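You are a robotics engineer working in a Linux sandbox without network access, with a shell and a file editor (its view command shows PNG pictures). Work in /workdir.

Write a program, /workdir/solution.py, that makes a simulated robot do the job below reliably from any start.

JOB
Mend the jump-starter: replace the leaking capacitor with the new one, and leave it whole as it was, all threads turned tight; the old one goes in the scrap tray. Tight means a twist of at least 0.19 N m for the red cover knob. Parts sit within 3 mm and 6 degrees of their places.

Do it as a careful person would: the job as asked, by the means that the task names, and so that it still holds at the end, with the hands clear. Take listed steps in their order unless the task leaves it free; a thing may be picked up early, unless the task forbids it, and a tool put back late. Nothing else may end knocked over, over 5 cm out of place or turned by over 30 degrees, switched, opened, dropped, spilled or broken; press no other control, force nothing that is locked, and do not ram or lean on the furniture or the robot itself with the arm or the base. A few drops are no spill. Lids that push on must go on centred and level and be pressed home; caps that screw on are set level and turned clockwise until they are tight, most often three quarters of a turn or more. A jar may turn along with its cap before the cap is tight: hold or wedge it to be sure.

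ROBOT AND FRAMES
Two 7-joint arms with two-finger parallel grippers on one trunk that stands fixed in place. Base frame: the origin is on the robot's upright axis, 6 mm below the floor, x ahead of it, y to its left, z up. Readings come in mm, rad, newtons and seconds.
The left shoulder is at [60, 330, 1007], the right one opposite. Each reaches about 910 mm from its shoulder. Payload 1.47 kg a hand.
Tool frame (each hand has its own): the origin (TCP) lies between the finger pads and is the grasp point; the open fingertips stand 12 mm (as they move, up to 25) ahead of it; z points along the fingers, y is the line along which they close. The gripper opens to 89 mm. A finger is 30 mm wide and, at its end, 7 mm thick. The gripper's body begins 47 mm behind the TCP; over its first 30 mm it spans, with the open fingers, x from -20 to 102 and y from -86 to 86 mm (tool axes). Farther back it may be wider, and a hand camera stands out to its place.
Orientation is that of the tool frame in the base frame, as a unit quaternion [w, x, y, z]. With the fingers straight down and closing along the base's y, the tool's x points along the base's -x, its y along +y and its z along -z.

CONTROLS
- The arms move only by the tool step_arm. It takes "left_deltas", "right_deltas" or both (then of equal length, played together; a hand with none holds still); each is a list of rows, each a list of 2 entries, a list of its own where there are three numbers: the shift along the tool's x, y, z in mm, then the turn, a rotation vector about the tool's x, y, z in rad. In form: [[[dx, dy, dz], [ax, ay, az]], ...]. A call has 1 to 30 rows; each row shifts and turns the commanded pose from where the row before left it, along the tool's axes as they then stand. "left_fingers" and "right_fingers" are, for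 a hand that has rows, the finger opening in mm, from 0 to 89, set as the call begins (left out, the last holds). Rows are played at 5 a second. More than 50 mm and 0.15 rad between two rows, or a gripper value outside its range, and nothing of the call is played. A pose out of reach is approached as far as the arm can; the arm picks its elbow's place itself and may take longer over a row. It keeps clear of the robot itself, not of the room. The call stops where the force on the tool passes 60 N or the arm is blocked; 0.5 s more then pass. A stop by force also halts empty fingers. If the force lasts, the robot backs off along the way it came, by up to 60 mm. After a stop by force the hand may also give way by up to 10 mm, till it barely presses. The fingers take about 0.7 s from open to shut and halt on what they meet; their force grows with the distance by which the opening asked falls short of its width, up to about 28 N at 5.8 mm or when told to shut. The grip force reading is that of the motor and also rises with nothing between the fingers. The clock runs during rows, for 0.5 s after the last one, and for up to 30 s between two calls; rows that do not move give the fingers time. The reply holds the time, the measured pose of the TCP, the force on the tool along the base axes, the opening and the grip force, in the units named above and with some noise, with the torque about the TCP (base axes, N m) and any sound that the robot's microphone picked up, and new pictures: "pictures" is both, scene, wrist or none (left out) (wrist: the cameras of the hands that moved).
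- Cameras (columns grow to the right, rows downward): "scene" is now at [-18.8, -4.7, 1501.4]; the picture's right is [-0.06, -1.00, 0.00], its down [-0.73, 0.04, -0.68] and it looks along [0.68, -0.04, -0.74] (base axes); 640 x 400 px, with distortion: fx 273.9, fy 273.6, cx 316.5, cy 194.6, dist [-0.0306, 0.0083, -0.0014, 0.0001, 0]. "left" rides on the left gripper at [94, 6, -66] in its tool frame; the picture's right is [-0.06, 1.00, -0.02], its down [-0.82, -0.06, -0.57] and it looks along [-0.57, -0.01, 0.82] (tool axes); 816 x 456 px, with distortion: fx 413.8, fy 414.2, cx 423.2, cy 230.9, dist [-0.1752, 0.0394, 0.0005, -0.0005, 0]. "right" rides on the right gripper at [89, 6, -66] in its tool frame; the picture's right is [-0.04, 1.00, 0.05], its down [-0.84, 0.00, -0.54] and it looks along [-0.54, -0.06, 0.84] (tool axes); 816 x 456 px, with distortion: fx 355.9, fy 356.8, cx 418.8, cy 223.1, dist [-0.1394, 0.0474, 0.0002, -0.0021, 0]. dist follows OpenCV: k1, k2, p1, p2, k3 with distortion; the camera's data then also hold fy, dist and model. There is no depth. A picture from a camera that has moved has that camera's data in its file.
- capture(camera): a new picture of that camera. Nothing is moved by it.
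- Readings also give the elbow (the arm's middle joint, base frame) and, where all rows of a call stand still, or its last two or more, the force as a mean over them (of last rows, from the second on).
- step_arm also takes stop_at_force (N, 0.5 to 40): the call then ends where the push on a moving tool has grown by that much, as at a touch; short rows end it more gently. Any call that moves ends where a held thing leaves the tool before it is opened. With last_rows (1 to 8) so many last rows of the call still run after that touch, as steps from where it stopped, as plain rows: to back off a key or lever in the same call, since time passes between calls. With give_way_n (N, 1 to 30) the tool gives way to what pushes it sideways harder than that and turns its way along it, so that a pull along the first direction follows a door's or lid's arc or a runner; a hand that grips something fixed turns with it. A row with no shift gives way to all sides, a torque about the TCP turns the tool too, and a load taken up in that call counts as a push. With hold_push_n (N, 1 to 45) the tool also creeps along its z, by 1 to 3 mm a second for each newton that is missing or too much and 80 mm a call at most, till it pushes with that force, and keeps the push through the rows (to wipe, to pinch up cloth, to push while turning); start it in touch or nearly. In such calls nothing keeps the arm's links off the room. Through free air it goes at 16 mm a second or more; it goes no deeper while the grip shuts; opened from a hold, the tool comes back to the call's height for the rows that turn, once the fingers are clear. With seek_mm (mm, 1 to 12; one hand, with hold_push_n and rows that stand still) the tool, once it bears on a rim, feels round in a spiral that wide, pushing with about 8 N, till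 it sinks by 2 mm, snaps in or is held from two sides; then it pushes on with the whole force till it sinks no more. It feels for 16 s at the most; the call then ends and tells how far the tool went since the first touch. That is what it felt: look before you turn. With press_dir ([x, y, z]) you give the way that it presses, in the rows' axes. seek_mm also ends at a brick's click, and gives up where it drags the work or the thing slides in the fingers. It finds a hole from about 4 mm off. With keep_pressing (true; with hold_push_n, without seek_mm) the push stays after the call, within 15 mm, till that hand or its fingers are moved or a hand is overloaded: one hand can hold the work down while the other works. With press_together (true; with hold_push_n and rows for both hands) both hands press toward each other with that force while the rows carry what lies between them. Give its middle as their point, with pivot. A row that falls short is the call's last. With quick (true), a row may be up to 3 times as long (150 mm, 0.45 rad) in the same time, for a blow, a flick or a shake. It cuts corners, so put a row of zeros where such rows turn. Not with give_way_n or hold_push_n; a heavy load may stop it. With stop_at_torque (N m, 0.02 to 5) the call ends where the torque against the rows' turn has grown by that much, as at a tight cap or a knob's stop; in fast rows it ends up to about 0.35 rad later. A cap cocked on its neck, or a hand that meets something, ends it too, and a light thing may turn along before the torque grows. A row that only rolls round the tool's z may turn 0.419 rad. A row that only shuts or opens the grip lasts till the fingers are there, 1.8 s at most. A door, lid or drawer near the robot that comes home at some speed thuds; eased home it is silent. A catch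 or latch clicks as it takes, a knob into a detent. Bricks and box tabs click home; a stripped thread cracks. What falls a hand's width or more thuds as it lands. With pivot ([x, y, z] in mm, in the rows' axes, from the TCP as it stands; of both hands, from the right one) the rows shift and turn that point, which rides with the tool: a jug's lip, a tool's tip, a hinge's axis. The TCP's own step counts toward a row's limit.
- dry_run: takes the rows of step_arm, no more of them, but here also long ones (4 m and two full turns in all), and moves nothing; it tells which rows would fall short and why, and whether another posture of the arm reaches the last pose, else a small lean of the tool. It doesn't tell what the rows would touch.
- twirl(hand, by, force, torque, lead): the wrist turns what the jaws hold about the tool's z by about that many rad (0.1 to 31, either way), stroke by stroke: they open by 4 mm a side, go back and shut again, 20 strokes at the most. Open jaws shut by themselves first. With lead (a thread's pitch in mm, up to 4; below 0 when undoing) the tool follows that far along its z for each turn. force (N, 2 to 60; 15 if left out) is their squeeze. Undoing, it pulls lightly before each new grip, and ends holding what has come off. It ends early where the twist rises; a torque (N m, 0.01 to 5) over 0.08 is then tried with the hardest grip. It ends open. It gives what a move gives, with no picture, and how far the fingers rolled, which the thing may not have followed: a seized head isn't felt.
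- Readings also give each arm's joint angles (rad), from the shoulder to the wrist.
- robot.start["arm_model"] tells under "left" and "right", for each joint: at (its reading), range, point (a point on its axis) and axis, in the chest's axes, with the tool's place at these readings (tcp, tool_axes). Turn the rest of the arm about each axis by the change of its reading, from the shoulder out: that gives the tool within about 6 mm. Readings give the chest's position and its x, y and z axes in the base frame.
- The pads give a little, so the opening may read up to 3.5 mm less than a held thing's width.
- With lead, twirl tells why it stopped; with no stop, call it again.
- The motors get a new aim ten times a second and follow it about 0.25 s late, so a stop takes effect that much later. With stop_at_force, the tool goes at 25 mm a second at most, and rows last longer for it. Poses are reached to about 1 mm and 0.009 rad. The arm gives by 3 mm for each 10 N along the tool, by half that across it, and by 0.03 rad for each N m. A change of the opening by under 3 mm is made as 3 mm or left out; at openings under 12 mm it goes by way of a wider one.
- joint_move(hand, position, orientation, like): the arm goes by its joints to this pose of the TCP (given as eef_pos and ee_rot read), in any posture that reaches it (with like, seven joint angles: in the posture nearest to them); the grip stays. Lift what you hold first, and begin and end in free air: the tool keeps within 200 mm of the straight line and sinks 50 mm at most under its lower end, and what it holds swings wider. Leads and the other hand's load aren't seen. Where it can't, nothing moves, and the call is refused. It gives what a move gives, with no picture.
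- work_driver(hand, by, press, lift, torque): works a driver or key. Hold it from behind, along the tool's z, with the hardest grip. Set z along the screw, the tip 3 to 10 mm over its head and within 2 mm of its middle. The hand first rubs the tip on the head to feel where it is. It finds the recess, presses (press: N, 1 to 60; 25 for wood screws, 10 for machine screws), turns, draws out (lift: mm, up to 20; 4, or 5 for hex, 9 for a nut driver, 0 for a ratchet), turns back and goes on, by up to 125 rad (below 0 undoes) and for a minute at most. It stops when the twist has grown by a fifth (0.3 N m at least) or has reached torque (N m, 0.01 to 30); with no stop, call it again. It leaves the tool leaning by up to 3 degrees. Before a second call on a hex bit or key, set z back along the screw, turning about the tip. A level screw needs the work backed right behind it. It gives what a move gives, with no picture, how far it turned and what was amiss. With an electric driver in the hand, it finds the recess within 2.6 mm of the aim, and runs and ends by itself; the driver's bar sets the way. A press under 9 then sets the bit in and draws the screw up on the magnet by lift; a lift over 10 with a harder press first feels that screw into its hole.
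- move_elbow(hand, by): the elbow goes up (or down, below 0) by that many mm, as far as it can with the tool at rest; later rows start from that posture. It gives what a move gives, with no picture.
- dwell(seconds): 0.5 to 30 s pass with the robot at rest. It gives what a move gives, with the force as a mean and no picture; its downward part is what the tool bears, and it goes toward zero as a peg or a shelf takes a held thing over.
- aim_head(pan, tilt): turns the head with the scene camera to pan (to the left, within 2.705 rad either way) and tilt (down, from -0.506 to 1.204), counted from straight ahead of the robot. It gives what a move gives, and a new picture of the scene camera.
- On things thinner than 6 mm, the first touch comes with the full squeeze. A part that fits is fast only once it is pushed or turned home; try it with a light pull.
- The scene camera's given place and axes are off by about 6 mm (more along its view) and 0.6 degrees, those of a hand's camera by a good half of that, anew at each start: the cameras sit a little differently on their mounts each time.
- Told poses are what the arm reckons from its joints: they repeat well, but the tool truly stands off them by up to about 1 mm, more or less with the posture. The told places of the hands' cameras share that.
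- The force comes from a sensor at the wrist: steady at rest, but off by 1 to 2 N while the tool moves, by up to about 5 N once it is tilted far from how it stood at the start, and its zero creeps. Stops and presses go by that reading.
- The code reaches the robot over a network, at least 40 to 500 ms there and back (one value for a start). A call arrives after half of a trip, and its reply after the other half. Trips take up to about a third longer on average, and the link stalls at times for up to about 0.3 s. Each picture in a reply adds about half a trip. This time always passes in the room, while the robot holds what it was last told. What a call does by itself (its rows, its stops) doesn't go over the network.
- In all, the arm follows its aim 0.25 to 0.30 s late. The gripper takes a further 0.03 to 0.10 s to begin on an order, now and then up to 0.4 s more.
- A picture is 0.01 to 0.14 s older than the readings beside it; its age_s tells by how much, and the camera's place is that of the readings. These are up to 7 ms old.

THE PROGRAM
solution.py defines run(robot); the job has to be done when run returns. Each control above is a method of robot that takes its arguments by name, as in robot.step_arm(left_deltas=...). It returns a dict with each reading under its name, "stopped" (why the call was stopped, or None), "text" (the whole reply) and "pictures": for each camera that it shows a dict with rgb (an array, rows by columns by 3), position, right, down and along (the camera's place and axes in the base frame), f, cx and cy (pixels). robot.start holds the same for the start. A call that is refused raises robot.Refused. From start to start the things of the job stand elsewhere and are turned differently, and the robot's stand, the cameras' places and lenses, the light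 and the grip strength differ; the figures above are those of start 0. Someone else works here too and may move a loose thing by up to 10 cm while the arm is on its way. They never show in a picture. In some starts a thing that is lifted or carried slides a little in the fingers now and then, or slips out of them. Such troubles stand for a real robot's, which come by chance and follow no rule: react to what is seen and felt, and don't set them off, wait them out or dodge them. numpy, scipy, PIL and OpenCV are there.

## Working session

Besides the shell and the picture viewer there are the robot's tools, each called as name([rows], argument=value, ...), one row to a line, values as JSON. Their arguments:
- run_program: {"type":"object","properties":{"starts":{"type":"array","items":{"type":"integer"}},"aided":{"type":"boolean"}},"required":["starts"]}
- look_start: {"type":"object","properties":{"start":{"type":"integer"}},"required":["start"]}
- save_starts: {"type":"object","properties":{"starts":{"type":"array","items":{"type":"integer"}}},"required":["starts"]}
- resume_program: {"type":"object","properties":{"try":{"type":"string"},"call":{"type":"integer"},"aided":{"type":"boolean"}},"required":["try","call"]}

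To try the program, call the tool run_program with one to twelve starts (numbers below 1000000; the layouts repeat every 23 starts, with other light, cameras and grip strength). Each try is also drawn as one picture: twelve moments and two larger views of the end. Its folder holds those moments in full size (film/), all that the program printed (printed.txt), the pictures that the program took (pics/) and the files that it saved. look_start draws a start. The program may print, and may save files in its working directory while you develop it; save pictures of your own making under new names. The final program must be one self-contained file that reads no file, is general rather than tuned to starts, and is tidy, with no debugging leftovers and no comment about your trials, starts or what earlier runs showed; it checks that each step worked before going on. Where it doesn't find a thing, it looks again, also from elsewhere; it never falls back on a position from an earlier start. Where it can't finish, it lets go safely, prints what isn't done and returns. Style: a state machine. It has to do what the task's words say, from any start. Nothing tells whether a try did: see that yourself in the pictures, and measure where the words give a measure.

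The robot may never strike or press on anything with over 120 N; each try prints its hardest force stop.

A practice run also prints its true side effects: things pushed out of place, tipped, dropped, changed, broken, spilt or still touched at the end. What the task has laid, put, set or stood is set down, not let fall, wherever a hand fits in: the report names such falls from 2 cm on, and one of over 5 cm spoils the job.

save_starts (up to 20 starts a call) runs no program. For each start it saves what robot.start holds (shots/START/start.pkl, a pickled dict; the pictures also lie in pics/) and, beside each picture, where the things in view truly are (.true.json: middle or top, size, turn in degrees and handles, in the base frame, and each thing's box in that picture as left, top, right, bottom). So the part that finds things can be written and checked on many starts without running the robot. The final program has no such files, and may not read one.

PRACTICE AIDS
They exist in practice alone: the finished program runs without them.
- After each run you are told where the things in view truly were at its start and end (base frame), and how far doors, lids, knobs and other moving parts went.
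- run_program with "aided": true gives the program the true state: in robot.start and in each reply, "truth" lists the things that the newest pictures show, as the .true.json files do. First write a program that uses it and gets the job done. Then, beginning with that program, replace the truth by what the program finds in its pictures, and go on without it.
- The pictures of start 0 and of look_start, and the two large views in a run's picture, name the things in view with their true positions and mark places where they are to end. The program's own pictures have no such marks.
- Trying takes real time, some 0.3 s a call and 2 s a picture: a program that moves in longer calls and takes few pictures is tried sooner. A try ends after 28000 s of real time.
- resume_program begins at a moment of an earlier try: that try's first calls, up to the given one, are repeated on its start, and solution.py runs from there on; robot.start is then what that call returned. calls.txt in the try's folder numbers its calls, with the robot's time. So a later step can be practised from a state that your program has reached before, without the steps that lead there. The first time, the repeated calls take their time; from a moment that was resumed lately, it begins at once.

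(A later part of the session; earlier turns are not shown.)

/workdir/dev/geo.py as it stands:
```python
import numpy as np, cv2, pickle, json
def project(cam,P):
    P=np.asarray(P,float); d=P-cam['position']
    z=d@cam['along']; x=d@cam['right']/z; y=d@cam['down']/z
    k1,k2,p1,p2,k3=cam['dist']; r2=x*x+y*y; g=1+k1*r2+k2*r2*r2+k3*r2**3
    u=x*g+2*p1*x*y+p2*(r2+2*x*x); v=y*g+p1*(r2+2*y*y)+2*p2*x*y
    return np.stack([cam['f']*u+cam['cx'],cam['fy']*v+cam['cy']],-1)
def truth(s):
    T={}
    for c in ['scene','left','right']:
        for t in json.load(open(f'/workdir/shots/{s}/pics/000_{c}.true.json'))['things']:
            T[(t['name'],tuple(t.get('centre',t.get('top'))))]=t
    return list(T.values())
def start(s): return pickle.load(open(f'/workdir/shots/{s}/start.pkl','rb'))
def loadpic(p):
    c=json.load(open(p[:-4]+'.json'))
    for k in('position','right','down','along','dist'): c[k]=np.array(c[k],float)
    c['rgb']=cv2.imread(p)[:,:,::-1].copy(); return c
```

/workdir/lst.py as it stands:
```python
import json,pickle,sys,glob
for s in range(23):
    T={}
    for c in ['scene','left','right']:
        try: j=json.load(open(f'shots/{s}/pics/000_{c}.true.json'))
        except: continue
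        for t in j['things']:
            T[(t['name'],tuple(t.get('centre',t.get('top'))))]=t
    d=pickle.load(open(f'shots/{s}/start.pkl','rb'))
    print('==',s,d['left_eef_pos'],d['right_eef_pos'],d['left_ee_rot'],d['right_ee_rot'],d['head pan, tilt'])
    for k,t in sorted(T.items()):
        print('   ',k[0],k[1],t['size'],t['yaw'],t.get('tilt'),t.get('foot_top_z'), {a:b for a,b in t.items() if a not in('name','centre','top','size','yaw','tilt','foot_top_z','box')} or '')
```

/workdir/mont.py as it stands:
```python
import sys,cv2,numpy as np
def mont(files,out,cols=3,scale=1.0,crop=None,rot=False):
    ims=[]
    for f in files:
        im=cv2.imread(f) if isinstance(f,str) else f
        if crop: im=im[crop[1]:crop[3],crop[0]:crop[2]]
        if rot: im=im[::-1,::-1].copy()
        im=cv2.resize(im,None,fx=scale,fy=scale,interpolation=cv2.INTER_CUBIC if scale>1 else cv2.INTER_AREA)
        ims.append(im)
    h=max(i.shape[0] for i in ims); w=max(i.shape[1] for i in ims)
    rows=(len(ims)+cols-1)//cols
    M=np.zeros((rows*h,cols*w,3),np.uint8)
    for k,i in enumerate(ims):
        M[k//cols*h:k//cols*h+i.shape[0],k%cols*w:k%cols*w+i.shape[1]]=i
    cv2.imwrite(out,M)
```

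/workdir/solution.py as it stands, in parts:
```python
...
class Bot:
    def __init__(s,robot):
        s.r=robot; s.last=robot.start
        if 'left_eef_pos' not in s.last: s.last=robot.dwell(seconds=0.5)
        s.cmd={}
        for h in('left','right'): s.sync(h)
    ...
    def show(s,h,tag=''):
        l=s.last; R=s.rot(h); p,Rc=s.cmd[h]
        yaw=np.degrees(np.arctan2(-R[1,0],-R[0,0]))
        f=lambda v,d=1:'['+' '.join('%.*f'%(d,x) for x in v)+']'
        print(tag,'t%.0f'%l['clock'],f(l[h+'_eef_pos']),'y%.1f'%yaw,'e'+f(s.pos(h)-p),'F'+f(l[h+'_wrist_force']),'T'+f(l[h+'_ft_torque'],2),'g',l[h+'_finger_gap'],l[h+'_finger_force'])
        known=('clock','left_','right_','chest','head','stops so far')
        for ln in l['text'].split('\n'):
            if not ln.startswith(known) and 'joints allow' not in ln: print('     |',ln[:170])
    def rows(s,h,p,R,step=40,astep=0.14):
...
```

View /workdir/start0/pics/000_scene.png

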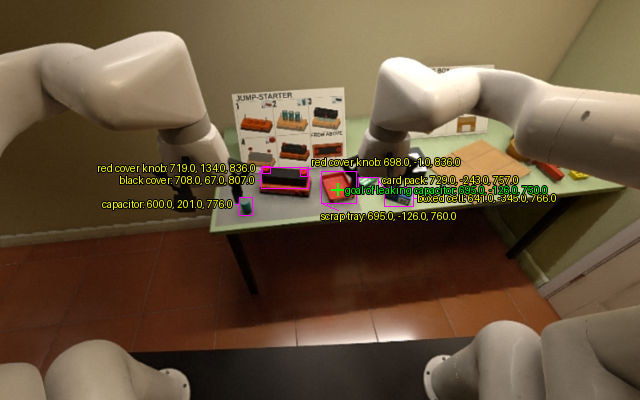

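```bash
cd /workdir && python3 -c "
from mont import mont
d='runs/010_start3/pics/'
mont([d+n+'_left.png' for n in ['048','113','130','132','134','136']],'/tmp/m.png',cols=2,scale=1.0)
"; python3 lst.py | grep -E "==|capacitor|cover|tray" | grep -v knob | cut -c1-130 | head -100
```

```text
== 0 [350.0, 175.6, 1104.4] [429.6, -171.5, 1038.9] [0.0, 0.0, 1.0, 0.0] [0.0, 0.0, 1.0, 0.0] [-0.058, 0.826]
    black cover (708.0, 67.0, 807.0) [163.0, 49.0, 43.0] -99.0 0 [786.0, 829.0] 
    capacitor (600.0, 201.0, 776.0) [33.0, 33.0, 61.0] 130.0 0 [746.0, 807.0] 
    scrap tray (695.0, -126.0, 760.0) [97.0, 130.0, 29.0] -77.0 0 [746.0, 775.0] 
== 1 [468.4, 255.7, 1000.4] [441.9, -138.1, 1053.6] [-0.001, 0.0, 1.0, 0.0] [0.0, 0.0, 1.0, 0.0] [0.302, 0.749]
    black cover (703.0, 151.0, 801.0) [159.0, 48.0, 42.0] -76.0 0 [780.0, 822.0] 
    capacitor (804.0, 196.0, 770.0) [32.0, 32.0, 59.0] 20.0 0 [741.0, 800.0] 
    scrap tray (689.0, -44.0, 755.0) [96.0, 128.0, 28.0] -73.0 0 [741.0, 769.0] 
== 2 [442.5, 136.8, 1028.7] [463.6, -222.5, 985.0] [0.0, 0.0, 1.0, 0.0] [0.0, 0.001, 1.0, 0.0] [0.014, 0.869]
    black cover (643.0, 9.0, 794.0) [160.0, 48.0, 42.0] -89.0 0 [773.0, 815.0] 
    capacitor (552.0, 8.0, 763.0) [33.0, 33.0, 60.0] -42.0 0 [734.0, 793.0] 
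    scrap tray (624.0, -173.0, 748.0) [98.0, 126.0, 29.0] -81.0 0 [734.0, 762.0] 
== 3 [555.3, 350.9, 987.7] [524.5, -52.4, 1043.9] [-0.001, 0.001, 1.0, 0.0] [0.001, -0.001, 1.0, 0.001] [0.155, 0.822]
    black cover (672.0, 149.0, 797.0) [161.0, 49.0, 43.0] -98.0 0 [775.0, 818.0] 
    capacitor (772.0, 218.0, 766.0) [33.0, 33.0, 60.0] -94.0 0 [736.0, 796.0] 
    scrap tray (664.0, -12.0, 750.0) [93.0, 126.0, 29.0] -97.0 0 [736.0, 765.0] 
== 4 [425.6, 182.6, 1044.0] [380.1, -95.5, 1086.3] [0.0, 0.0, 1.0, 0.0] [0.0, 0.001, 1.0, 0.0] [0.019, 0.812]
    black cover (707.0, 45.0, 814.0) [174.0, 53.0, 46.0] -85.0 0 [791.0, 837.0] 
    capacitor (691.0, 232.0, 781.0) [35.0, 35.0, 65.0] -123.0 0 [748.0, 813.0] 
    scrap tray (652.0, -130.0, 763.0) [95.0, 127.0, 28.0] -86.0 0 [748.0, 777.0] 
== 5 [413.7, 207.7, 1040.3] [365.9, -140.0, 1084.2] [0.0, 0.0, 1.0, 0.0] [0.0, 0.0, 1.0, -0.001] [-0.133, 0.618]
    black cover (696.0, 73.0, 797.0) [159.0, 48.0, 42.0] -79.0 0 [776.0, 818.0] 
    capacitor (806.0, 149.0, 767.0) [32.0, 32.0, 59.0] 135.0 0 [737.0, 796.0] 
== 6 [503.2, 302.4, 1002.1] [458.5, -64.6, 1020.3] [0.0, 0.0, 1.0, -0.002] [0.0, 0.0, 1.0, 0.0] [0.042, 0.867]
    black cover (673.0, 135.0, 802.0) [166.0, 50.0, 44.0] -84.0 0 [780.0, 824.0] 
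    capacitor (572.0, 260.0, 771.0) [34.0, 34.0, 62.0] -103.0 0 [740.0, 802.0] 
    scrap tray (694.0, -31.0, 754.0) [99.0, 124.0, 28.0] -85.0 0 [740.0, 768.0] 
== 7 [418.9, 196.6, 1020.8] [437.7, -228.3, 1091.7] [0.0, 0.0, 1.0, 0.0] [0.0, 0.0, 1.0, 0.0] [-0.316, 0.838]
    black cover (668.0, -33.0, 799.0) [181.0, 55.0, 48.0] -87.0 0 [775.0, 823.0] 
    capacitor (664.0, 132.0, 765.0) [37.0, 37.0, 67.0] -129.0 0 [731.0, 798.0] 
    scrap tray (641.0, -224.0, 746.0) [94.0, 124.0, 29.0] -104.0 0 [731.0, 760.0] 
== 8 [367.7, 134.0, 1085.3] [408.1, -217.8, 1070.8] [0.0, 0.001, 1.0, 0.0] [0.0, 0.0, 1.0, 0.0] [-0.087, 0.831]
    black cover (685.0, -15.0, 802.0) [178.0, 54.0, 47.0] -87.0 0 [778.0, 826.0] 
    capacitor (638.0, 137.0, 768.0) [36.0, 36.0, 66.0] 163.0 0 [735.0, 801.0] 
    scrap tray (659.0, -205.0, 749.0) [98.0, 129.0, 29.0] -90.0 0 [735.0, 764.0] 
== 9 [439.4, 242.9, 1018.7] [431.2, -168.8, 1064.7] [0.0, 0.0, 1.0, 0.0] [0.0, 0.0, 1.0, 0.0] [0.028, 0.822]
    black cover (687.0, 66.0, 800.0) [163.0, 49.0, 43.0] -93.0 0 [778.0, 821.0] 
    capacitor (599.0, 8.0, 769.0) [33.0, 33.0, 61.0] -50.0 0 [738.0, 799.0] 
    scrap tray (673.0, -103.0, 753.0) [98.0, 121.0, 30.0] -103.0 0 [738.0, 768.0] 
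== 10 [489.7, 444.9, 1084.5] [387.8, -52.4, 1060.0] [0.0, 0.0, 1.0, 0.0] [0.0, 0.0, 1.0, 0.001] [0.148, 0.843]
    black cover (655.0, 210.0, 813.0) [173.0, 52.0, 46.0] -90.0 0 [790.0, 836.0] 
    capacitor (548.0, 247.0, 780.0) [35.0, 35.0, 64.0] 80.0 0 [748.0, 812.0] 
    scrap tray (658.0, 29.0, 762.0) [93.0, 127.0, 28.0] -93.0 0 [748.0, 776.0] 
== 11 [432.4, 164.8, 1071.7] [414.5, -205.6, 1093.6] [0.0, 0.0, 1.0, 0.0] [0.0, 0.0, 1.0, 0.0] [-0.016, 0.812]
    black cover (684.0, -5.0, 805.0) [184.0, 56.0, 49.0] -97.0 0 [780.0, 829.0] 
    capacitor (806.0, 21.0, 770.0) [37.0, 37.0, 68.0] 151.0 0 [735.0, 804.0] 
    scrap tray (665.0, -179.0, 750.0) [97.0, 129.0, 29.0] -94.0 0 [735.0, 764.0] 
== 12 [459.5, 272.0, 1001.5] [434.0, -160.4, 1068.7] [0.002, 0.0, 1.0, -0.001] [0.0, 0.0, 1.0, 0.0] [-0.016, 0.829]
    black cover (718.0, 80.0, 810.0) [164.0, 50.0, 43.0] -93.0 0 [789.0, 832.0] 
    capacitor (607.0, 190.0, 779.0) [33.0, 33.0, 61.0] 55.0 0 [749.0, 810.0] 
    scrap tray (696.0, -100.0, 763.0) [96.0, 123.0, 29.0] -93.0 0 [749.0, 778.0] 
== 13 [615.4, 232.5, 991.7] [424.6, -185.9, 1048.9] [0.0, 0.001, 1.0, 0.0] [0.0, -0.003, 1.0, -0.001] [-0.056, 0.808]
    black cover (697.0, -42.0, 800.0) [168.0, 51.0, 44.0] -92.0 0 [778.0, 822.0] 
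    capacitor (716.0, 144.0, 768.0) [34.0, 34.0, 63.0] 145.0 0 [737.0, 799.0] 
    scrap tray (650.0, -211.0, 751.0) [96.0, 128.0, 28.0] -95.0 0 [737.0, 765.0] 
== 14 [430.1, 171.8, 1014.0] [459.0, -177.6, 984.8] [0.001, 0.0, 1.0, -0.001] [0.0, 0.0, 1.0, 0.0] [-0.103, 0.808]
    black cover (681.0, -24.0, 792.0) [164.0, 50.0, 43.0] -80.0 0 [770.0, 814.0] 
    capacitor (733.0, 165.0, 761.0) [33.0, 33.0, 61.0] -4.0 0 [730.0, 791.0] 
    scrap tray (674.0, -221.0, 744.0) [98.0, 126.0, 28.0] -112.0 0 [730.0, 759.0] 
== 15 [490.4, 237.9, 985.6] [421.8, -191.3, 1050.5] [0.001, -0.001, 1.0, 0.0] [0.0, 0.0, 1.0, 0.0] [0.038, 0.843]
    black cover (662.0, 63.0, 793.0) [161.0, 49.0, 43.0] -100.0 0 [771.0, 814.0] 
    capacitor (709.0, 239.0, 762.0) [33.0, 33.0, 60.0] 38.0 0 [732.0, 792.0] 
    scrap tray (641.0, -124.0, 747.0) [93.0, 129.0, 30.0] -67.0 0 [732.0, 762.0] 
== 16 [440.1, 142.8, 1026.8] [405.1, -224.4, 1066.7] [0.0, 0.0, 1.0, 0.0] [0.001, 0.0, 1.0, 0.0] [-0.005, 0.843]
    black cover (670.0, -12.0, 803.0) [172.0, 52.0, 46.0] -78.0 0 [780.0, 825.0] 
    capacitor (559.0, 54.0, 770.0) [35.0, 35.0, 64.0] -144.0 0 [738.0, 802.0] 
    scrap tray (648.0, -196.0, 753.0) [100.0, 125.0, 30.0] -98.0 0 [738.0, 767.0] 
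== 17 [376.2, 270.4, 1091.0] [484.5, -96.3, 1071.8] [0.0, 0.0, 1.0, 0.001] [0.0, 0.0, 1.0, 0.0] [0.143, 0.806]
    black cover (713.0, 121.0, 813.0) [176.0, 53.0, 47.0] -93.0 0 [790.0, 837.0] 
    capacitor (586.0, 105.0, 780.0) [36.0, 36.0, 66.0] 139.0 0 [747.0, 813.0] 
    scrap tray (717.0, -70.0, 761.0) [98.0, 129.0, 28.0] -79.0 0 [747.0, 776.0] 
== 18 [411.5, 211.1, 1033.8] [445.9, -124.8, 1022.4] [0.0, 0.001, 1.0, 0.0] [0.001, -0.001, 1.0, 0.001] [0.351, 0.646]
    black cover (692.0, 97.0, 815.0) [181.0, 55.0, 48.0] -96.0 0 [791.0, 839.0] 
    capacitor (564.0, 39.0, 780.0) [37.0, 37.0, 67.0] 143.0 0 [746.0, 814.0] 
    scrap tray (667.0, -120.0, 760.0) [97.0, 127.0, 28.0] -74.0 0 [746.0, 775.0] 
== 19 [416.0, 203.7, 1044.5] [449.1, -112.8, 1047.4] [0.0, 0.0, 1.0, 0.0] [0.0, 0.0, 1.0, 0.0] [0.065, 0.803]
    black cover (689.0, 136.0, 809.0) [159.0, 48.0, 42.0] -93.0 0 [788.0, 830.0] 
    capacitor (607.0, 80.0, 779.0) [32.0, 32.0, 59.0] -96.0 0 [749.0, 809.0] 
    scrap tray (677.0, -83.0, 764.0) [100.0, 128.0, 30.0] -79.0 0 [749.0, 779.0] 
== 20 [385.4, 257.5, 1106.2] [445.0, -124.8, 1050.3] [-0.001, -0.002, 1.0, -0.001] [-0.001, -0.001, 1.0, -0.001] [0.201, 0.833]
    black cover (693.0, 158.0, 811.0) [185.0, 56.0, 49.0] -90.0 0 [786.0, 835.0] 
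    capacitor (553.0, 125.0, 775.0) [38.0, 38.0, 69.0] 20.0 0 [741.0, 810.0] 
    scrap tray (667.0, -47.0, 755.0) [96.0, 122.0, 29.0] -87.0 0 [741.0, 770.0] 
== 21 [494.3, 399.6, 1028.6] [461.8, -18.5, 1107.5] [0.0, 0.0, 1.0, 0.0] [0.0, -0.001, 1.0, 0.0] [0.124, 0.834]
    black cover (666.0, 186.0, 808.0) [166.0, 50.0, 44.0] -81.0 0 [786.0, 830.0] 
    capacitor (551.0, 212.0, 776.0) [34.0, 34.0, 62.0] 26.0 0 [745.0, 807.0] 
    scrap tray (653.0, 9.0, 760.0) [94.0, 129.0, 30.0] -88.0 0 [745.0, 775.0] 
== 22 [427.5, 178.3, 1069.6] [418.7, -196.2, 1035.6] [0.001, -0.002, 1.0, 0.001] [-0.001, 0.0, 1.0, 0.0] [-0.07, 0.833]
    black cover (661.0, -42.0, 818.0) [182.0, 55.0, 48.0] -89.0 0 [794.0, 842.0] 
    capacitor (687.0, 97.0, 783.0) [37.0, 37.0, 68.0] 125.0 0 [750.0, 817.0] 
    scrap tray (631.0, -257.0, 763.0) [99.0, 126.0, 28.0] -103.0 0 [750.0, 777.0] 
```

View /tmp/m.png

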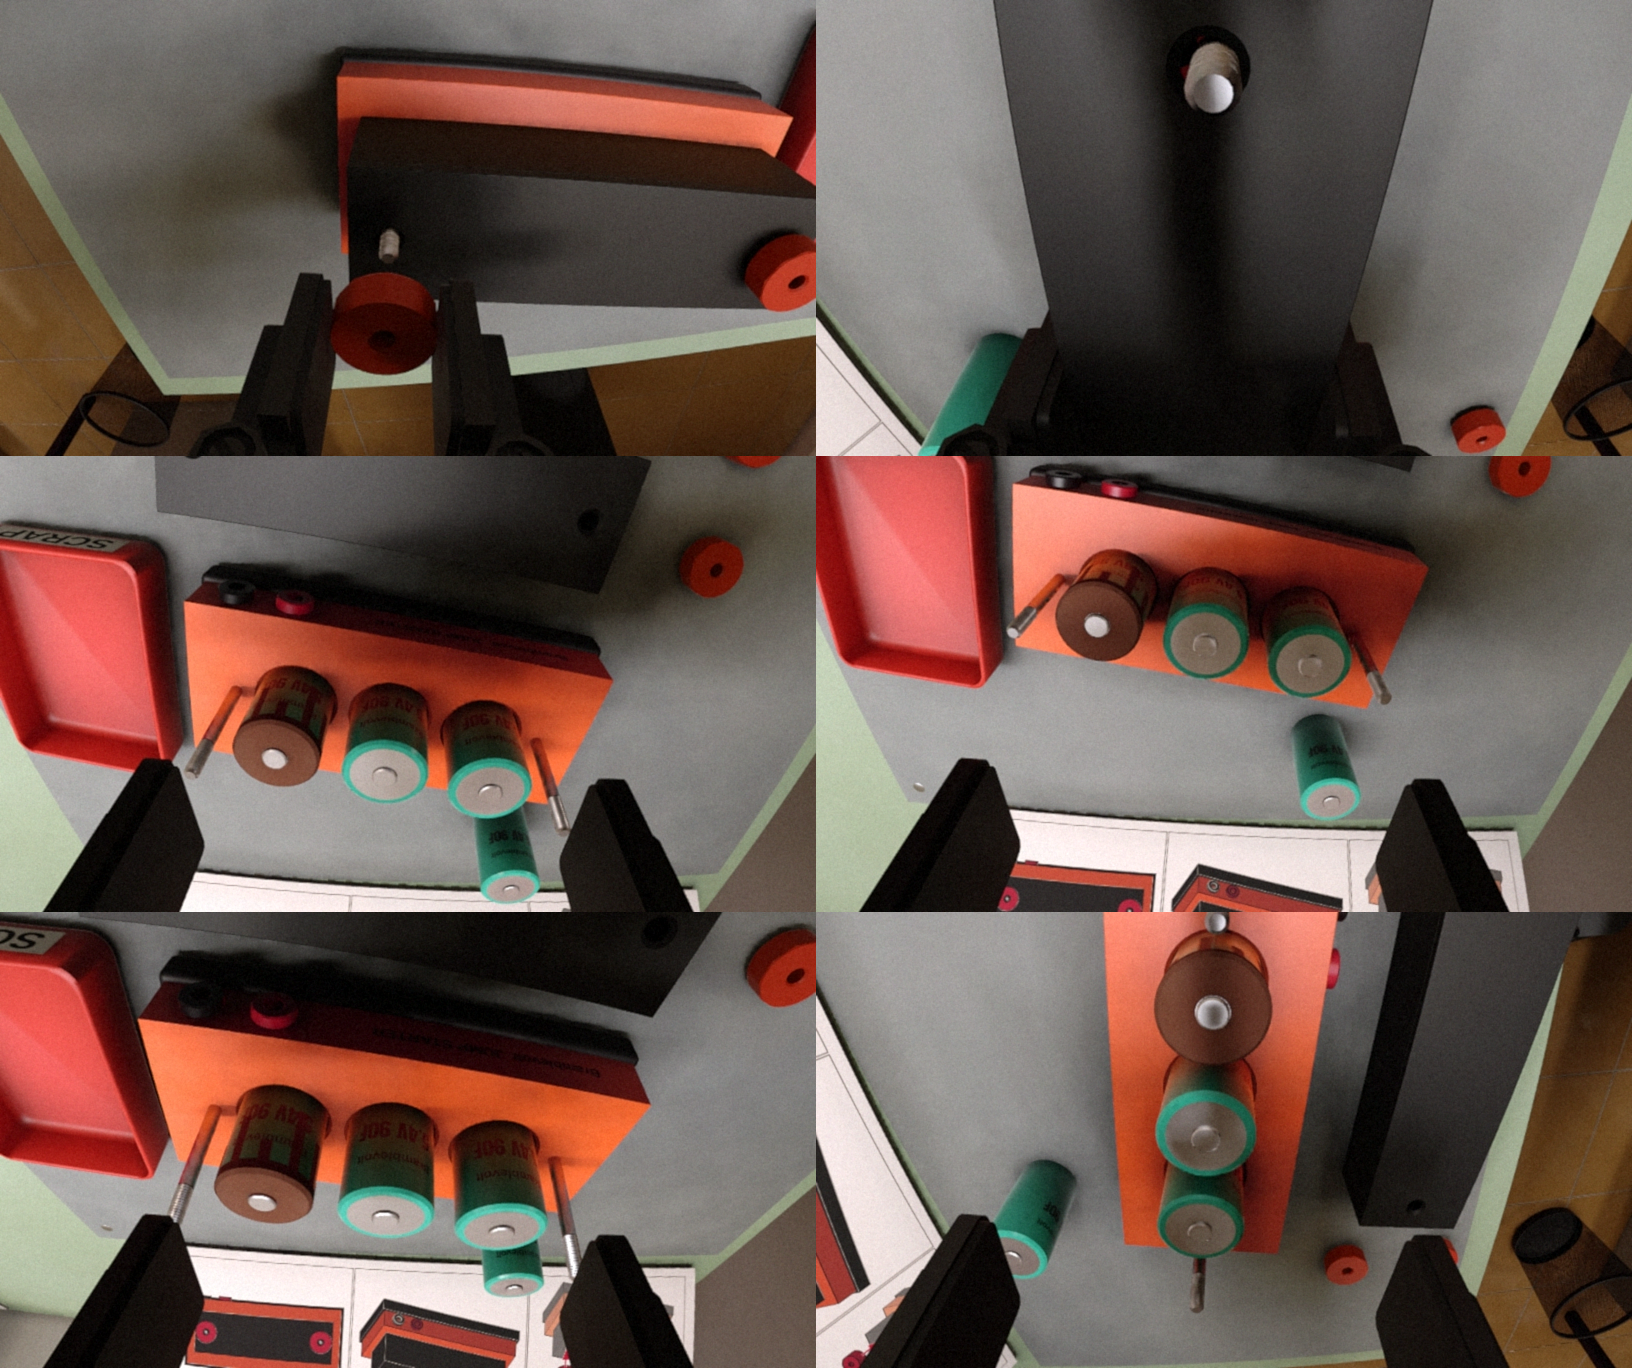

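```bash
cd /workdir && python3 -c "
import sys; sys.path.insert(0,'dev')
from geo import *
np.set_printoptions(precision=2,suppress=True)
s=start(0)
for j in s['arm_model']['left']['joints'] if 'joints' in s['arm_model']['left'] else s['arm_model']['left'].items(): print(j)
names={}
for i in range(43):
    T=truth(i)
    cv=[t for t in T if t['name']=='black cover']
    for t in T:
        names.setdefault(t['name'],[]).append(i)
        if 'leaf' in t['name'] and cv: print(i,cv[0]['centre'],cv[0]['yaw'],{k:v for k,v in t.items() if k not in('box','name')})
print({k:len(v) for k,v in names.items()})
"
```

```text
('at', [0.89535, -0.52552, -0.29182, 2.1101, -0.14434, 1.53851, -2.49565])
('range', [[-3.05433, 3.05433], [-2.02458, 2.05949], [-3.05433, 3.05433], [-0.05236, 3.15905], [-3.05433, 3.05433], [-1.65806, 3.10669], [-3.05433, 3.05433]])
('point', [[60.0, 330.0, 0.0], [60.0, 330.0, 0.0], [-31.9, 444.7, 253.5], [7.1, 420.2, 278.7], [289.2, 221.6, 344.4], [289.2, 221.6, 344.4], [349.9, 175.9, 247.4]])
('axis', [[0.0, 0.0, -1.0], [0.7804, 0.6253, 0.0], [0.3136, -0.3914, -0.8651], [0.5918, 0.7931, -0.1443], [-0.7983, 0.6015, 0.0321], [0.6018, 0.7987, -0.0006], [0.0002, 0.0006, 1.0]])
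('slides', [False, False, False, False, False, False, False])
('tcp', [349.8, 175.8, 97.6])
('tool_axes', [[-1.0, -0.0003, 0.0002], [-0.0003, 1.0, -0.0006], [-0.0002, -0.0006, -1.0]])
25 [643.0, 9.0, 794.0] -89.0 {'centre': [830.0, 11.0, 866.0], 'size': [420.0, 193.0, 265.0], 'yaw': -90.0, 'tilt': 0, 'foot_top_z': [734.0, 999.0]}
37 [681.0, -24.0, 792.0] -80.0 {'centre': [934.0, -132.0, 863.0], 'size': [420.0, 193.0, 265.0], 'yaw': -85.0, 'tilt': 0, 'foot_top_z': [730.0, 996.0]}
{'capacitor': 43, 'black cover': 43, 'red cover knob': 86, 'jump scrap': 43, 'boxed cell': 41, 'scrap tray': 38, 'card pack': 32, 'jump-starter case': 35, 'shipping label': 15, 'label feeder': 6, 'leaflet': 2}
```

```bash
mkdir -p /workdir/src && cd /workdir && cat > src/a_geom.py <<'EOF'
"""Replaces the leaking capacitor of a jump-starter. Lengths in mm, angles in rad, forces in N."""

from dataclasses import dataclass, replace

import cv2
import numpy as np
from scipy import ndimage
from scipy.optimize import least_squares
from scipy.spatial.transform import Rotation

DEG = np.pi / 180
UP = np.array([0.0, 0.0, 1.0])


class Trouble(Exception):
    """A step did not work."""


# ---------------------------------------------------------------- geometry

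def wrap(angle):
    return (angle + np.pi) % (2 * np.pi) - np.pi


def turn_z(angle):
    c, s = np.cos(angle), np.sin(angle)
    return np.array([[c, -s, 0], [s, c, 0], [0, 0, 1]])


def at_height(point, z):
    return np.array([point[0], point[1], z], float)


PAD_AHEAD = 12.5    # from the TCP to the middle of the shut pads
TIP_AHEAD = 12.3    # from there to the fingertips


@dataclass(frozen=True)
class Pose:
    """Place of a hand: the point between its pads, the direction of its camera side,
    and how far the fingers lean from straight down toward that direction."""
    point: np.ndarray
    heading: float
    lean: float = 0.0

    @classmethod
    def of_tool(cls, tcp, axes):
        return cls(tcp + PAD_AHEAD * axes[:, 2], np.arctan2(axes[1, 0], axes[0, 0]), np.arcsin(axes[2, 0]))

    @classmethod
    def with_tips_at(cls, point, heading, lean=0.0):
        """The pose whose pads lie over the point and whose lowest finger corner is level with it."""
        return cls(point + UP * (TIP_AHEAD * np.cos(lean) + 15 * abs(np.sin(lean))), heading, lean)

    @property
    def axes(self):
        c, s = np.cos(self.lean), np.sin(self.lean)
        return turn_z(self.heading) @ np.array([[c, 0, s], [0, -1, 0], [s, 0, -c]])

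    @property
    def tcp(self):
        return self.point - PAD_AHEAD * self.axes[:, 2]

    def shifted(self, by):
        return replace(self, point=self.point + by)

    def raised(self, by):
        return self.shifted(UP * by)

    def at_height(self, z):
        return replace(self, point=at_height(self.point, z))

    def turned(self, by):
        return replace(self, heading=self.heading + by)


@dataclass(frozen=True)
class Block:
    """Something that stands on the bench, as an upright prism with rounded corners."""
    top: np.ndarray
    half: tuple = (0.0, 0.0)
    yaw: float = 0.0
    radius: float = 0.0

    def beside(self, points):
        """Level distance of points from the outline, below zero inside."""
        out = np.abs((points[..., :2] - self.top[:2]) @ turn_z(self.yaw)[:2, :2]) - self.half
        return np.linalg.norm(np.maximum(out, 0), axis=-1) + np.minimum(out.max(-1), 0) - self.radius

    def distance(self, points):
        return np.maximum(self.beside(points), points[..., 2] - self.top[2])


def hand_outline(opening):
    """Points on the fingers, the gripper's body and its camera, in tool axes from the TCP."""
    side = opening / 2
    slabs = [((-15, 15), (side, side + 8), 24), ((-15, 15), (side, side + 11), 8),
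             ((-15, 15), (side, side + 20), -8), ((-15, 15), (side, side + 32), -28),
             ((-20, 20), (0, max(side + 42, 62)), -47), ((-20, 102), (0, 50), -47),
             ((-42, 110), (0, 55), -77)]
    return np.array([(x, sign * y, z) for xs, ys, z in slabs for sign in (1, -1)
                     for x in np.linspace(*xs, 2 + int(np.ptp(xs) / 20))
                     for y in np.linspace(*ys, 2 + int(np.ptp(ys) / 20))])


def clearance(pose, outline, blocks):
    points = pose.tcp + outline @ pose.axes.T
    return min(block.distance(points).min() for block in blocks)


EOF
cat > src/b_arm.py <<'EOF'
# ---------------------------------------------------------------- arms

STILL = [[0, 0, 0], [0, 0, 0]]
OUTSTRETCHED = [0.1, 0.4, 0.0, 1.6, 0.0, 1.2, 0.0]    # the posture with the longest reach


class Link:
    """The robot with its newest readings."""

    def __init__(self, robot):
        self.robot = robot
        self.readings = robot.start

    def call(self, control, **arguments):
        try:
            reply = getattr(self.robot, control)(**arguments)
        except self.robot.Refused as refusal:
            raise Trouble(f"{control} was refused: {refusal}") from refusal
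        self.readings = {**self.readings, **reply}
        return reply


class Arm:
    """One arm. It keeps track of the commanded pose, since the robot takes only steps."""

    def __init__(self, link, side):
        self.link = link
        self.side = side
        self.sign = 1 if side == "left" else -1
        self.shoulder = np.array([60.0, 330.0 * self.sign, 1007.0])
        self.rest = Pose(np.array([560.0, 320.0 * self.sign, 970.0]), 110 * DEG * self.sign)
        self.adopt_measured()

    def reading(self, name):
        return np.array(self.link.readings[f"{self.side}_{name}"], float)

    @property
    def tool(self):
        w, x, y, z = self.reading("ee_rot")
        return self.reading("eef_pos"), Rotation.from_quat([x, y, z, w]).as_matrix()

    @property
    def measured(self):
        return Pose.of_tool(*self.tool)

    @property
    def gap(self):
        return float(self.reading("finger_gap"))

    @property
    def force(self):
        return self.reading("wrist_force")

    @property
    def twist(self):
        """Torque on the hand about the upright line through its pads."""
        return (self.reading("ft_torque") - PAD_AHEAD * np.cross(self.tool[1][:, 2], self.force))[2]

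    def adopt_measured(self):
        self.aim = self.tool
        self.pose = self.measured

    def bearing(self, point):
        return np.arctan2(point[1] - self.shoulder[1], point[0] - self.shoulder[0])

    def wrist_heading(self, pose):
        """The heading as the wrist counts it: its stop lies where the camera side faces the shoulder."""
        bearing = self.bearing(pose.point)
        return bearing + wrap(pose.heading - bearing)

    def reaches(self, pose):
        along = pose.axes[:, 2]
        flange = pose.tcp - 247 * along - self.shoulder
        stretch = np.hypot(flange @ along, np.linalg.norm(np.cross(flange, along)) - 76)
        roll = abs(wrap(pose.heading - self.bearing(pose.point)))
        return 400 < stretch < 641 and roll < 162 * DEG

    def rows_to(self, goal, step, swing):
        """Rows that lead straight from the commanded pose to the goal."""
        start = self.pose
        turn = self.wrist_heading(goal) - self.wrist_heading(start)
        tilt = goal.lean - start.lean
        if start.lean or goal.lean:
            swing = min(swing, 0.14)
        count = int(np.ceil(max(np.linalg.norm(goal.point - start.point) / step, np.hypot(turn, tilt) / swing, 1)))
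        first = 1 if np.allclose(self.aim[1], start.axes) else 0
        rows = []
        for share in np.arange(first, count + 1) / count:
            pose = Pose(start.point + share * (goal.point - start.point),
                        start.heading + share * turn, start.lean + share * tilt)
            tcp, axes = self.aim
            rows.append([(axes.T @ (pose.tcp - tcp)).tolist(),
                         Rotation.from_matrix(axes.T @ pose.axes).as_rotvec().tolist()])
            self.aim = pose.tcp, pose.axes
        self.pose = goal
        return rows

    def move(self, *goals, step=40.0, swing=0.14, fingers=None, wait=0, settle=0, **options):
        """Goes through the goals, with still rows before and after. Returns why it was cut short, if so."""
        rows = [row for goal in goals for row in self.rows_to(goal, step, swing)]
        rows = [STILL] * wait + rows + [STILL] * settle
        if fingers is not None:
            options[f"{self.side}_fingers"] = float(np.clip(fingers, 0, 89))
        for first in range(0, len(rows), 30):
            reply = self.link.call("step_arm", **{f"{self.side}_deltas": rows[first:first + 30]}, **options)
            stop = reply["stopped"] or ("out of reach" if "out of reach" in reply["text"] else None)
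            if stop or "hold_push_n" in options:
                self.adopt_measured()
                return stop
        return None

    def set_fingers(self, opening, settle=2):
        self.move(fingers=opening, settle=settle)

    def reach(self, goal, within=0.3, **options):
        """Goes to a pose in free air and corrects what is left over."""
        self.move(goal, settle=1, **options)
        for _ in range(3):
            tcp, axes = self.tool
            askew = Rotation.from_matrix(axes.T @ goal.axes).magnitude()
            if np.linalg.norm(tcp - goal.tcp) < within and askew < within / 75:
                return
            self.adopt_measured()
            self.move(goal, settle=1)
        if np.linalg.norm(self.measured.point - goal.point) > within + 2:
            raise Trouble(f"the {self.side} hand does not get to its place")

    def unfold(self):
        """Takes the rest pose in the posture that reaches farthest."""
        x, y, z, w = Rotation.from_matrix(self.rest.axes).as_quat()
        self.link.call("joint_move", hand=self.side, position=self.rest.tcp.tolist(),
                       orientation=[w, x, y, z], like=OUTSTRETCHED)
        self.adopt_measured()


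EOF
cat > dev/f1.py <<'EOF'
import sys
np.set_printoptions(precision=2,suppress=True,linewidth=200)
def show(a,tag=''):
    l=a.link.readings; m=a.measured
    f=lambda v,d=1:'['+' '.join('%.*f'%(d,x) for x in v)+']'
    print(tag,a.side[0],'t%.0f'%l['clock'],f(m.point),'h%.1f l%.1f'%(m.heading/DEG,m.lean/DEG),'e'+f(m.point-a.pose.point),'F'+f(a.force),'T'+f(a.reading('ft_torque'),2),'g',a.gap)
    known=('clock','left_','right_','chest','head','stops so far')
    for ln in l['text'].split('\n'):
        if not ln.startswith(known) and 'joints allow' not in ln and 'picture' not in ln: print('     |',ln[:200])
class W:
    def __init__(s,robot):
        s.link=Link(robot)
        if 'left_eef_pos' not in robot.start: s.link.call('dwell',seconds=0.5)
        s.L=Arm(s.link,'left'); s.R=Arm(s.link,'right'); s.arms=[s.L,s.R]
    def look(s,cams=('scene',)):
        T={}
        for c in cams:
            for t in s.link.call('capture',camera=c)['truth']:
                if 'centre' in t: T[(t['name'],tuple(t['centre']))]=t
        s.T=list(T.values())
        print('   T',[(t['name'][:8],t['centre'],t['yaw'],t['tilt']) for t in s.T if any(k in t['name'] for k in('knob','cover','case','capac'))])
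    def get(s,name,near=None):
        c=[t for t in s.T if t['name']==name]
        if near is not None: c.sort(key=lambda t:np.linalg.norm(np.array(t['centre'][:2])-near[:2]))
        return c[0]
def block(t):
    top=at_height(t['centre'],t['foot_top_z'][1])
    if 'knob' in t['name'] or 'capac' in t['name']: return Block(top,radius=t['size'][0]/2)
    return Block(top,(t['size'][0]/2,t['size'][1]/2),t['yaw']*DEG)
def plan_turn(arms,tips,sweep,blocks,lift=18):
    out=hand_outline(42)
    for lean in np.arange(0,30,4)*DEG:
        for a in sorted(arms,key=lambda a:np.linalg.norm(tips-a.shoulder)):
            sw=sweep if lean==0 else min(sweep,120*DEG)
            for mid in (60,30,0,-30):
                hs=a.bearing(tips)+a.sign*mid*DEG+np.linspace(-sw/2,sw/2,7)
                ps=[Pose.with_tips_at(tips,h,lean) for h in hs]
                if all(a.reaches(p.raised(lift)) and clearance(p,out,blocks)>3 for p in ps): return a,ps[0],sw
def best_pose(a,tips,lean,heads,opening,blocks,zh):
    out=hand_outline(opening); best=None
    for h in heads:
        p=Pose.with_tips_at(tips,h,lean)
        if a.reaches(p) and a.reaches(p.at_height(zh)):
            c=min(clearance(p,out,blocks),15)
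            if c>3 and (best is None or c>best[0]+0.01): best=(c,p)
    return best and best[1]
def travel(w,a,goal,zh,**k):
    for o in w.arms:
        if o is not a and np.linalg.norm(o.pose.point-o.rest.point)>20:
            if o.pose.point[2]<zh: o.move(o.pose.at_height(zh))
            o.move(o.rest)
    if a.pose.point[2]<zh: a.move(a.pose.at_height(zh),step=20)
    a.reach(goal.at_height(zh),**k)
ALL=np.array(sorted(np.arange(-180,180,15),key=abs))*DEG
def disassemble(w):
    for a in w.arms: a.unfold(); show(a,'rest')
    w.look(('scene','left','right'))
    cv=w.get('black cover'); new=w.get('capacitor'); tray=w.get('scrap tray'); case=w.get('jump-starter case')
    S={}
    zt=S['zt']=new['foot_top_z'][0]; z0=S['z0']=cv['foot_top_z'][1]; c=S['c']=np.array(cv['centre']); yaw=S['yaw']=cv['yaw']*DEG+np.pi
    S['new']=np.array(new['centre'])
    ks=sorted([t for t in w.T if 'knob' in t['name']],key=lambda t:-t['centre'][1])
    S['half']=np.linalg.norm(np.subtract(ks[0]['centre'],ks[1]['centre']))/2
    B=[block(new),block(tray),block(case)]
    # parking
    def spot(cands,pts,margin):
        for p in cands:
            if min(b.beside(p+pts).min() for b in B)>margin: return p
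    grid=[np.array([x,y,0.]) for x in np.arange(c[0]-130,c[0]+30,10) for y in np.arange(c[1]-150,c[1]+230,10)]
    pts=np.array([[x,y,0] for x in np.linspace(-1,1,9)*cv['size'][0]/2 for y in(-28,28)])@turn_z(yaw).T
    cp=spot(sorted(grid,key=lambda p:np.linalg.norm(p[:2]-c[:2])),pts,22); S['cp']=cp
    B.append(Block(at_height(cp,zt+45),(cv['size'][0]/2,28),yaw))
    S['kp']=[]; zh=z0+42; S['zh']=zh
    for k in ks:
        tips=at_height(k['centre'],z0+2)
        a,p,sw=plan_turn(w.arms,tips,np.pi,B[:2]); print('plan',a.side,p,sw)
        travel(w,a,p,zh,fingers=42); a.reach(p,step=15); show(a,'on knob')
        tot=0
        while tot<9:
            e=p.turned(sw).raised(sw/2/np.pi); tot+=sw/2/np.pi
            if tot<4.4: a.move(e,swing=0.41,fingers=0,wait=2)
            else:
                a.move(e,e.raised(2),swing=0.41,fingers=0,wait=2,settle=2); show(a,'turn %.1f'%tot)
                if a.force[2]>-1.5: break
            p=p.raised(sw/2/np.pi)
            a.move(e,p,swing=0.41,fingers=42,wait=1)
        grid.sort(key=lambda q:np.linalg.norm(q[:2]-tips[:2]))
        kp=spot([q for q in grid if a.reaches(Pose(at_height(q,zh),a.bearing(q)))],np.zeros((1,3)),48)
        q=best_pose(a,at_height(kp,zt+2),p.lean,a.bearing(kp)+ALL,42,B,zh)
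        travel(w,a,q,zh); a.move(q.raised(8),step=25,settle=1); a.move(q.raised(-3),step=1.5,stop_at_force=2); show(a,'set')
        a.set_fingers(42); S['kp'].append((kp,a.side,p.lean)); B.append(Block(at_height(kp,zt+15),radius=15))
    a=min(w.arms,key=lambda a:np.linalg.norm(c-a.shoulder)); 
    for lean in (0,5*DEG,10*DEG):
        p=Pose.with_tips_at(at_height(c,z0-30),yaw+(np.pi if a.sign>0 else 0),lean)
        if a.reaches(p.raised(65)): break
    travel(w,a,p,zh,fingers=80); a.reach(p,step=20); a.set_fingers(0); show(a,'cover'); S['cover']=(a.side,p)
    a.move(p.raised(65),step=8); q=p.shifted(at_height(cp,zt)-at_height(c,cv['foot_top_z'][0]))
    a.reach(q.at_height(a.pose.point[2])); a.move(q.raised(8),step=25,settle=1); a.move(q.raised(-4),step=1.5,stop_at_force=3); show(a,'set'); a.set_fingers(75); S['cq']=q
    a.move(a.pose.at_height(zh)); a.move(a.rest)
    S['B']=B; S['tray']=tray
    return S
def run(robot):
    sys.stdout=open('log.txt','w',buffering=1)
    w=W(robot); S=disassemble(w)
    zt,z0,c,yaw,zh,B=[S[k] for k in('zt','z0','c','yaw','zh','B')]
    w.look(('scene','left','right'))
    old=w.get('leaking capacitor'); seat=np.array(old['centre']); top=old['foot_top_z'][1]; foot=old['foot_top_z'][0]; print(old)
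    H=w.get('capacitor',S['new'])['size'][2]
    tips=at_height(seat,foot+H-27); tr=np.array(S['tray']['centre'])
    heads=[yaw+d*DEG for d in(0,180,15,-15,165,195)]
    def transfer(p1,h1,B1,p2,h2,B2):
        for lean in np.arange(0,40,5)*DEG:
            for a in w.arms:
                u=best_pose(a,p1,lean,h1,52,B1,zc); v=best_pose(a,p2,lean,h2,52,B2,zc)
                if u and v: print('plan',a.side,u,v); return a,u,v
    zc=z0+10+8+H-27+13
    a,u,v=transfer(tips,heads,B[:1],at_height(tr,zt+4+H-27),ALL,B[:1]+B[2:])
    travel(w,a,u,zh,fingers=52); w.look((a.side,)); a.reach(u,step=20); show(a,'at old'); a.set_fingers(0); show(a,'grip')
    for i in range(6): a.move(a.pose.raised(5),step=2.5,settle=2); show(a,'pull')
    w.look((a.side,))
    travel(w,a,v,zc); a.move(v.raised(8),step=25,settle=1); a.move(v.raised(-4),step=1.5,stop_at_force=3); show(a,'set'); a.set_fingers(52); w.look((a.side,))
    a,u,v=transfer(at_height(S['new'],zt+H-27),ALL,B[1:],tips,heads,B[1:2])
    travel(w,a,u,zh,fingers=56); w.look((a.side,)); a.reach(u,step=20); a.set_fingers(0); show(a,'grip new'); w.look((a.side,))
    travel(w,a,v,zc); w.look((a.side,)); a.reach(v.raised(28),step=20); w.look((a.side,))
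    for i in range(10):
        st=a.move(a.pose.raised(-3),step=1.5,settle=2,stop_at_force=10); show(a,'in')
        if a.force[2]>12: break
    a.move(settle=5,hold_push_n=20,seek_mm=4); show(a,'seek')
    a.set_fingers(52); a.move(a.pose.at_height(zh)); w.look((a.side,'scene'))
    # cover
    side,p=S['cover']; a=w.L if side=='left' else w.R; q=S['cq']
    travel(w,a,q,zh,fingers=75); w.look((a.side,)); a.reach(q,step=20); a.set_fingers(0); show(a,'cover'); w.look((a.side,))
    travel(w,a,p,p.point[2]+65); w.look((a.side,))
    for i in range(17):
        st=a.move(a.pose.raised(-4),step=2,settle=2,stop_at_force=6); show(a,'on')
        if st:
            w.look((a.side,)); a.move(settle=5,hold_push_n=10,seek_mm=4); show(a,'seek'); break
    w.look((a.side,)); a.set_fingers(75); a.move(a.pose.at_height(zh)); w.look((a.side,'scene'))
    for i,(kp,side,lean) in enumerate(S['kp']):
        cv=w.get('black cover'); y=cv['yaw']*DEG+np.pi
        stud=at_height(np.array(cv['centre'])+(1-2*i)*S['half']*np.array([np.cos(y),np.sin(y),0]),z0+2)
        a,p,sw=plan_turn(w.arms,stud,np.pi,B[1:2]); p=p.turned(sw)
        q=best_pose(a,at_height(kp,zt+2),p.lean,a.bearing(kp)+ALL,42,B[1:3],zh)
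        travel(w,a,q,zh,fingers=42); w.look((a.side,)); a.reach(q,step=20); a.set_fingers(0); show(a,'knob'); w.look((a.side,))
        travel(w,a,p,zh); a.reach(p.raised(15)); w.look((a.side,))
        a.move(p.raised(0),step=1,stop_at_force=3); show(a,'touch'); w.look((a.side,))
        a.move(settle=5,hold_push_n=6,seek_mm=3); show(a,'seek'); w.look((a.side,))
        p=replace(a.pose,heading=p.heading,lean=p.lean); a.move(p)
        for k in range(int(7.5*2*np.pi/sw)):
            e=p.turned(-sw).raised(-sw/2/np.pi)
            st=a.move(e,swing=0.3,fingers=0,wait=2,stop_at_torque=0.14); show(a,'turn %d'%k)
            if st: break
            p=p.raised(-sw/2/np.pi)
            a.move(p,swing=0.41,fingers=42,wait=2)
            if k in(0,3): w.look((a.side,))
        a.set_fingers(42); a.move(a.pose.at_height(zh)); w.look((a.side,'scene'))
    for a in w.arms: a.move(a.rest)
EOF
cat src/a_geom.py src/b_arm.py dev/f1.py > solution.py && python3 -m py_compile solution.py
```

```text
(no output)
```

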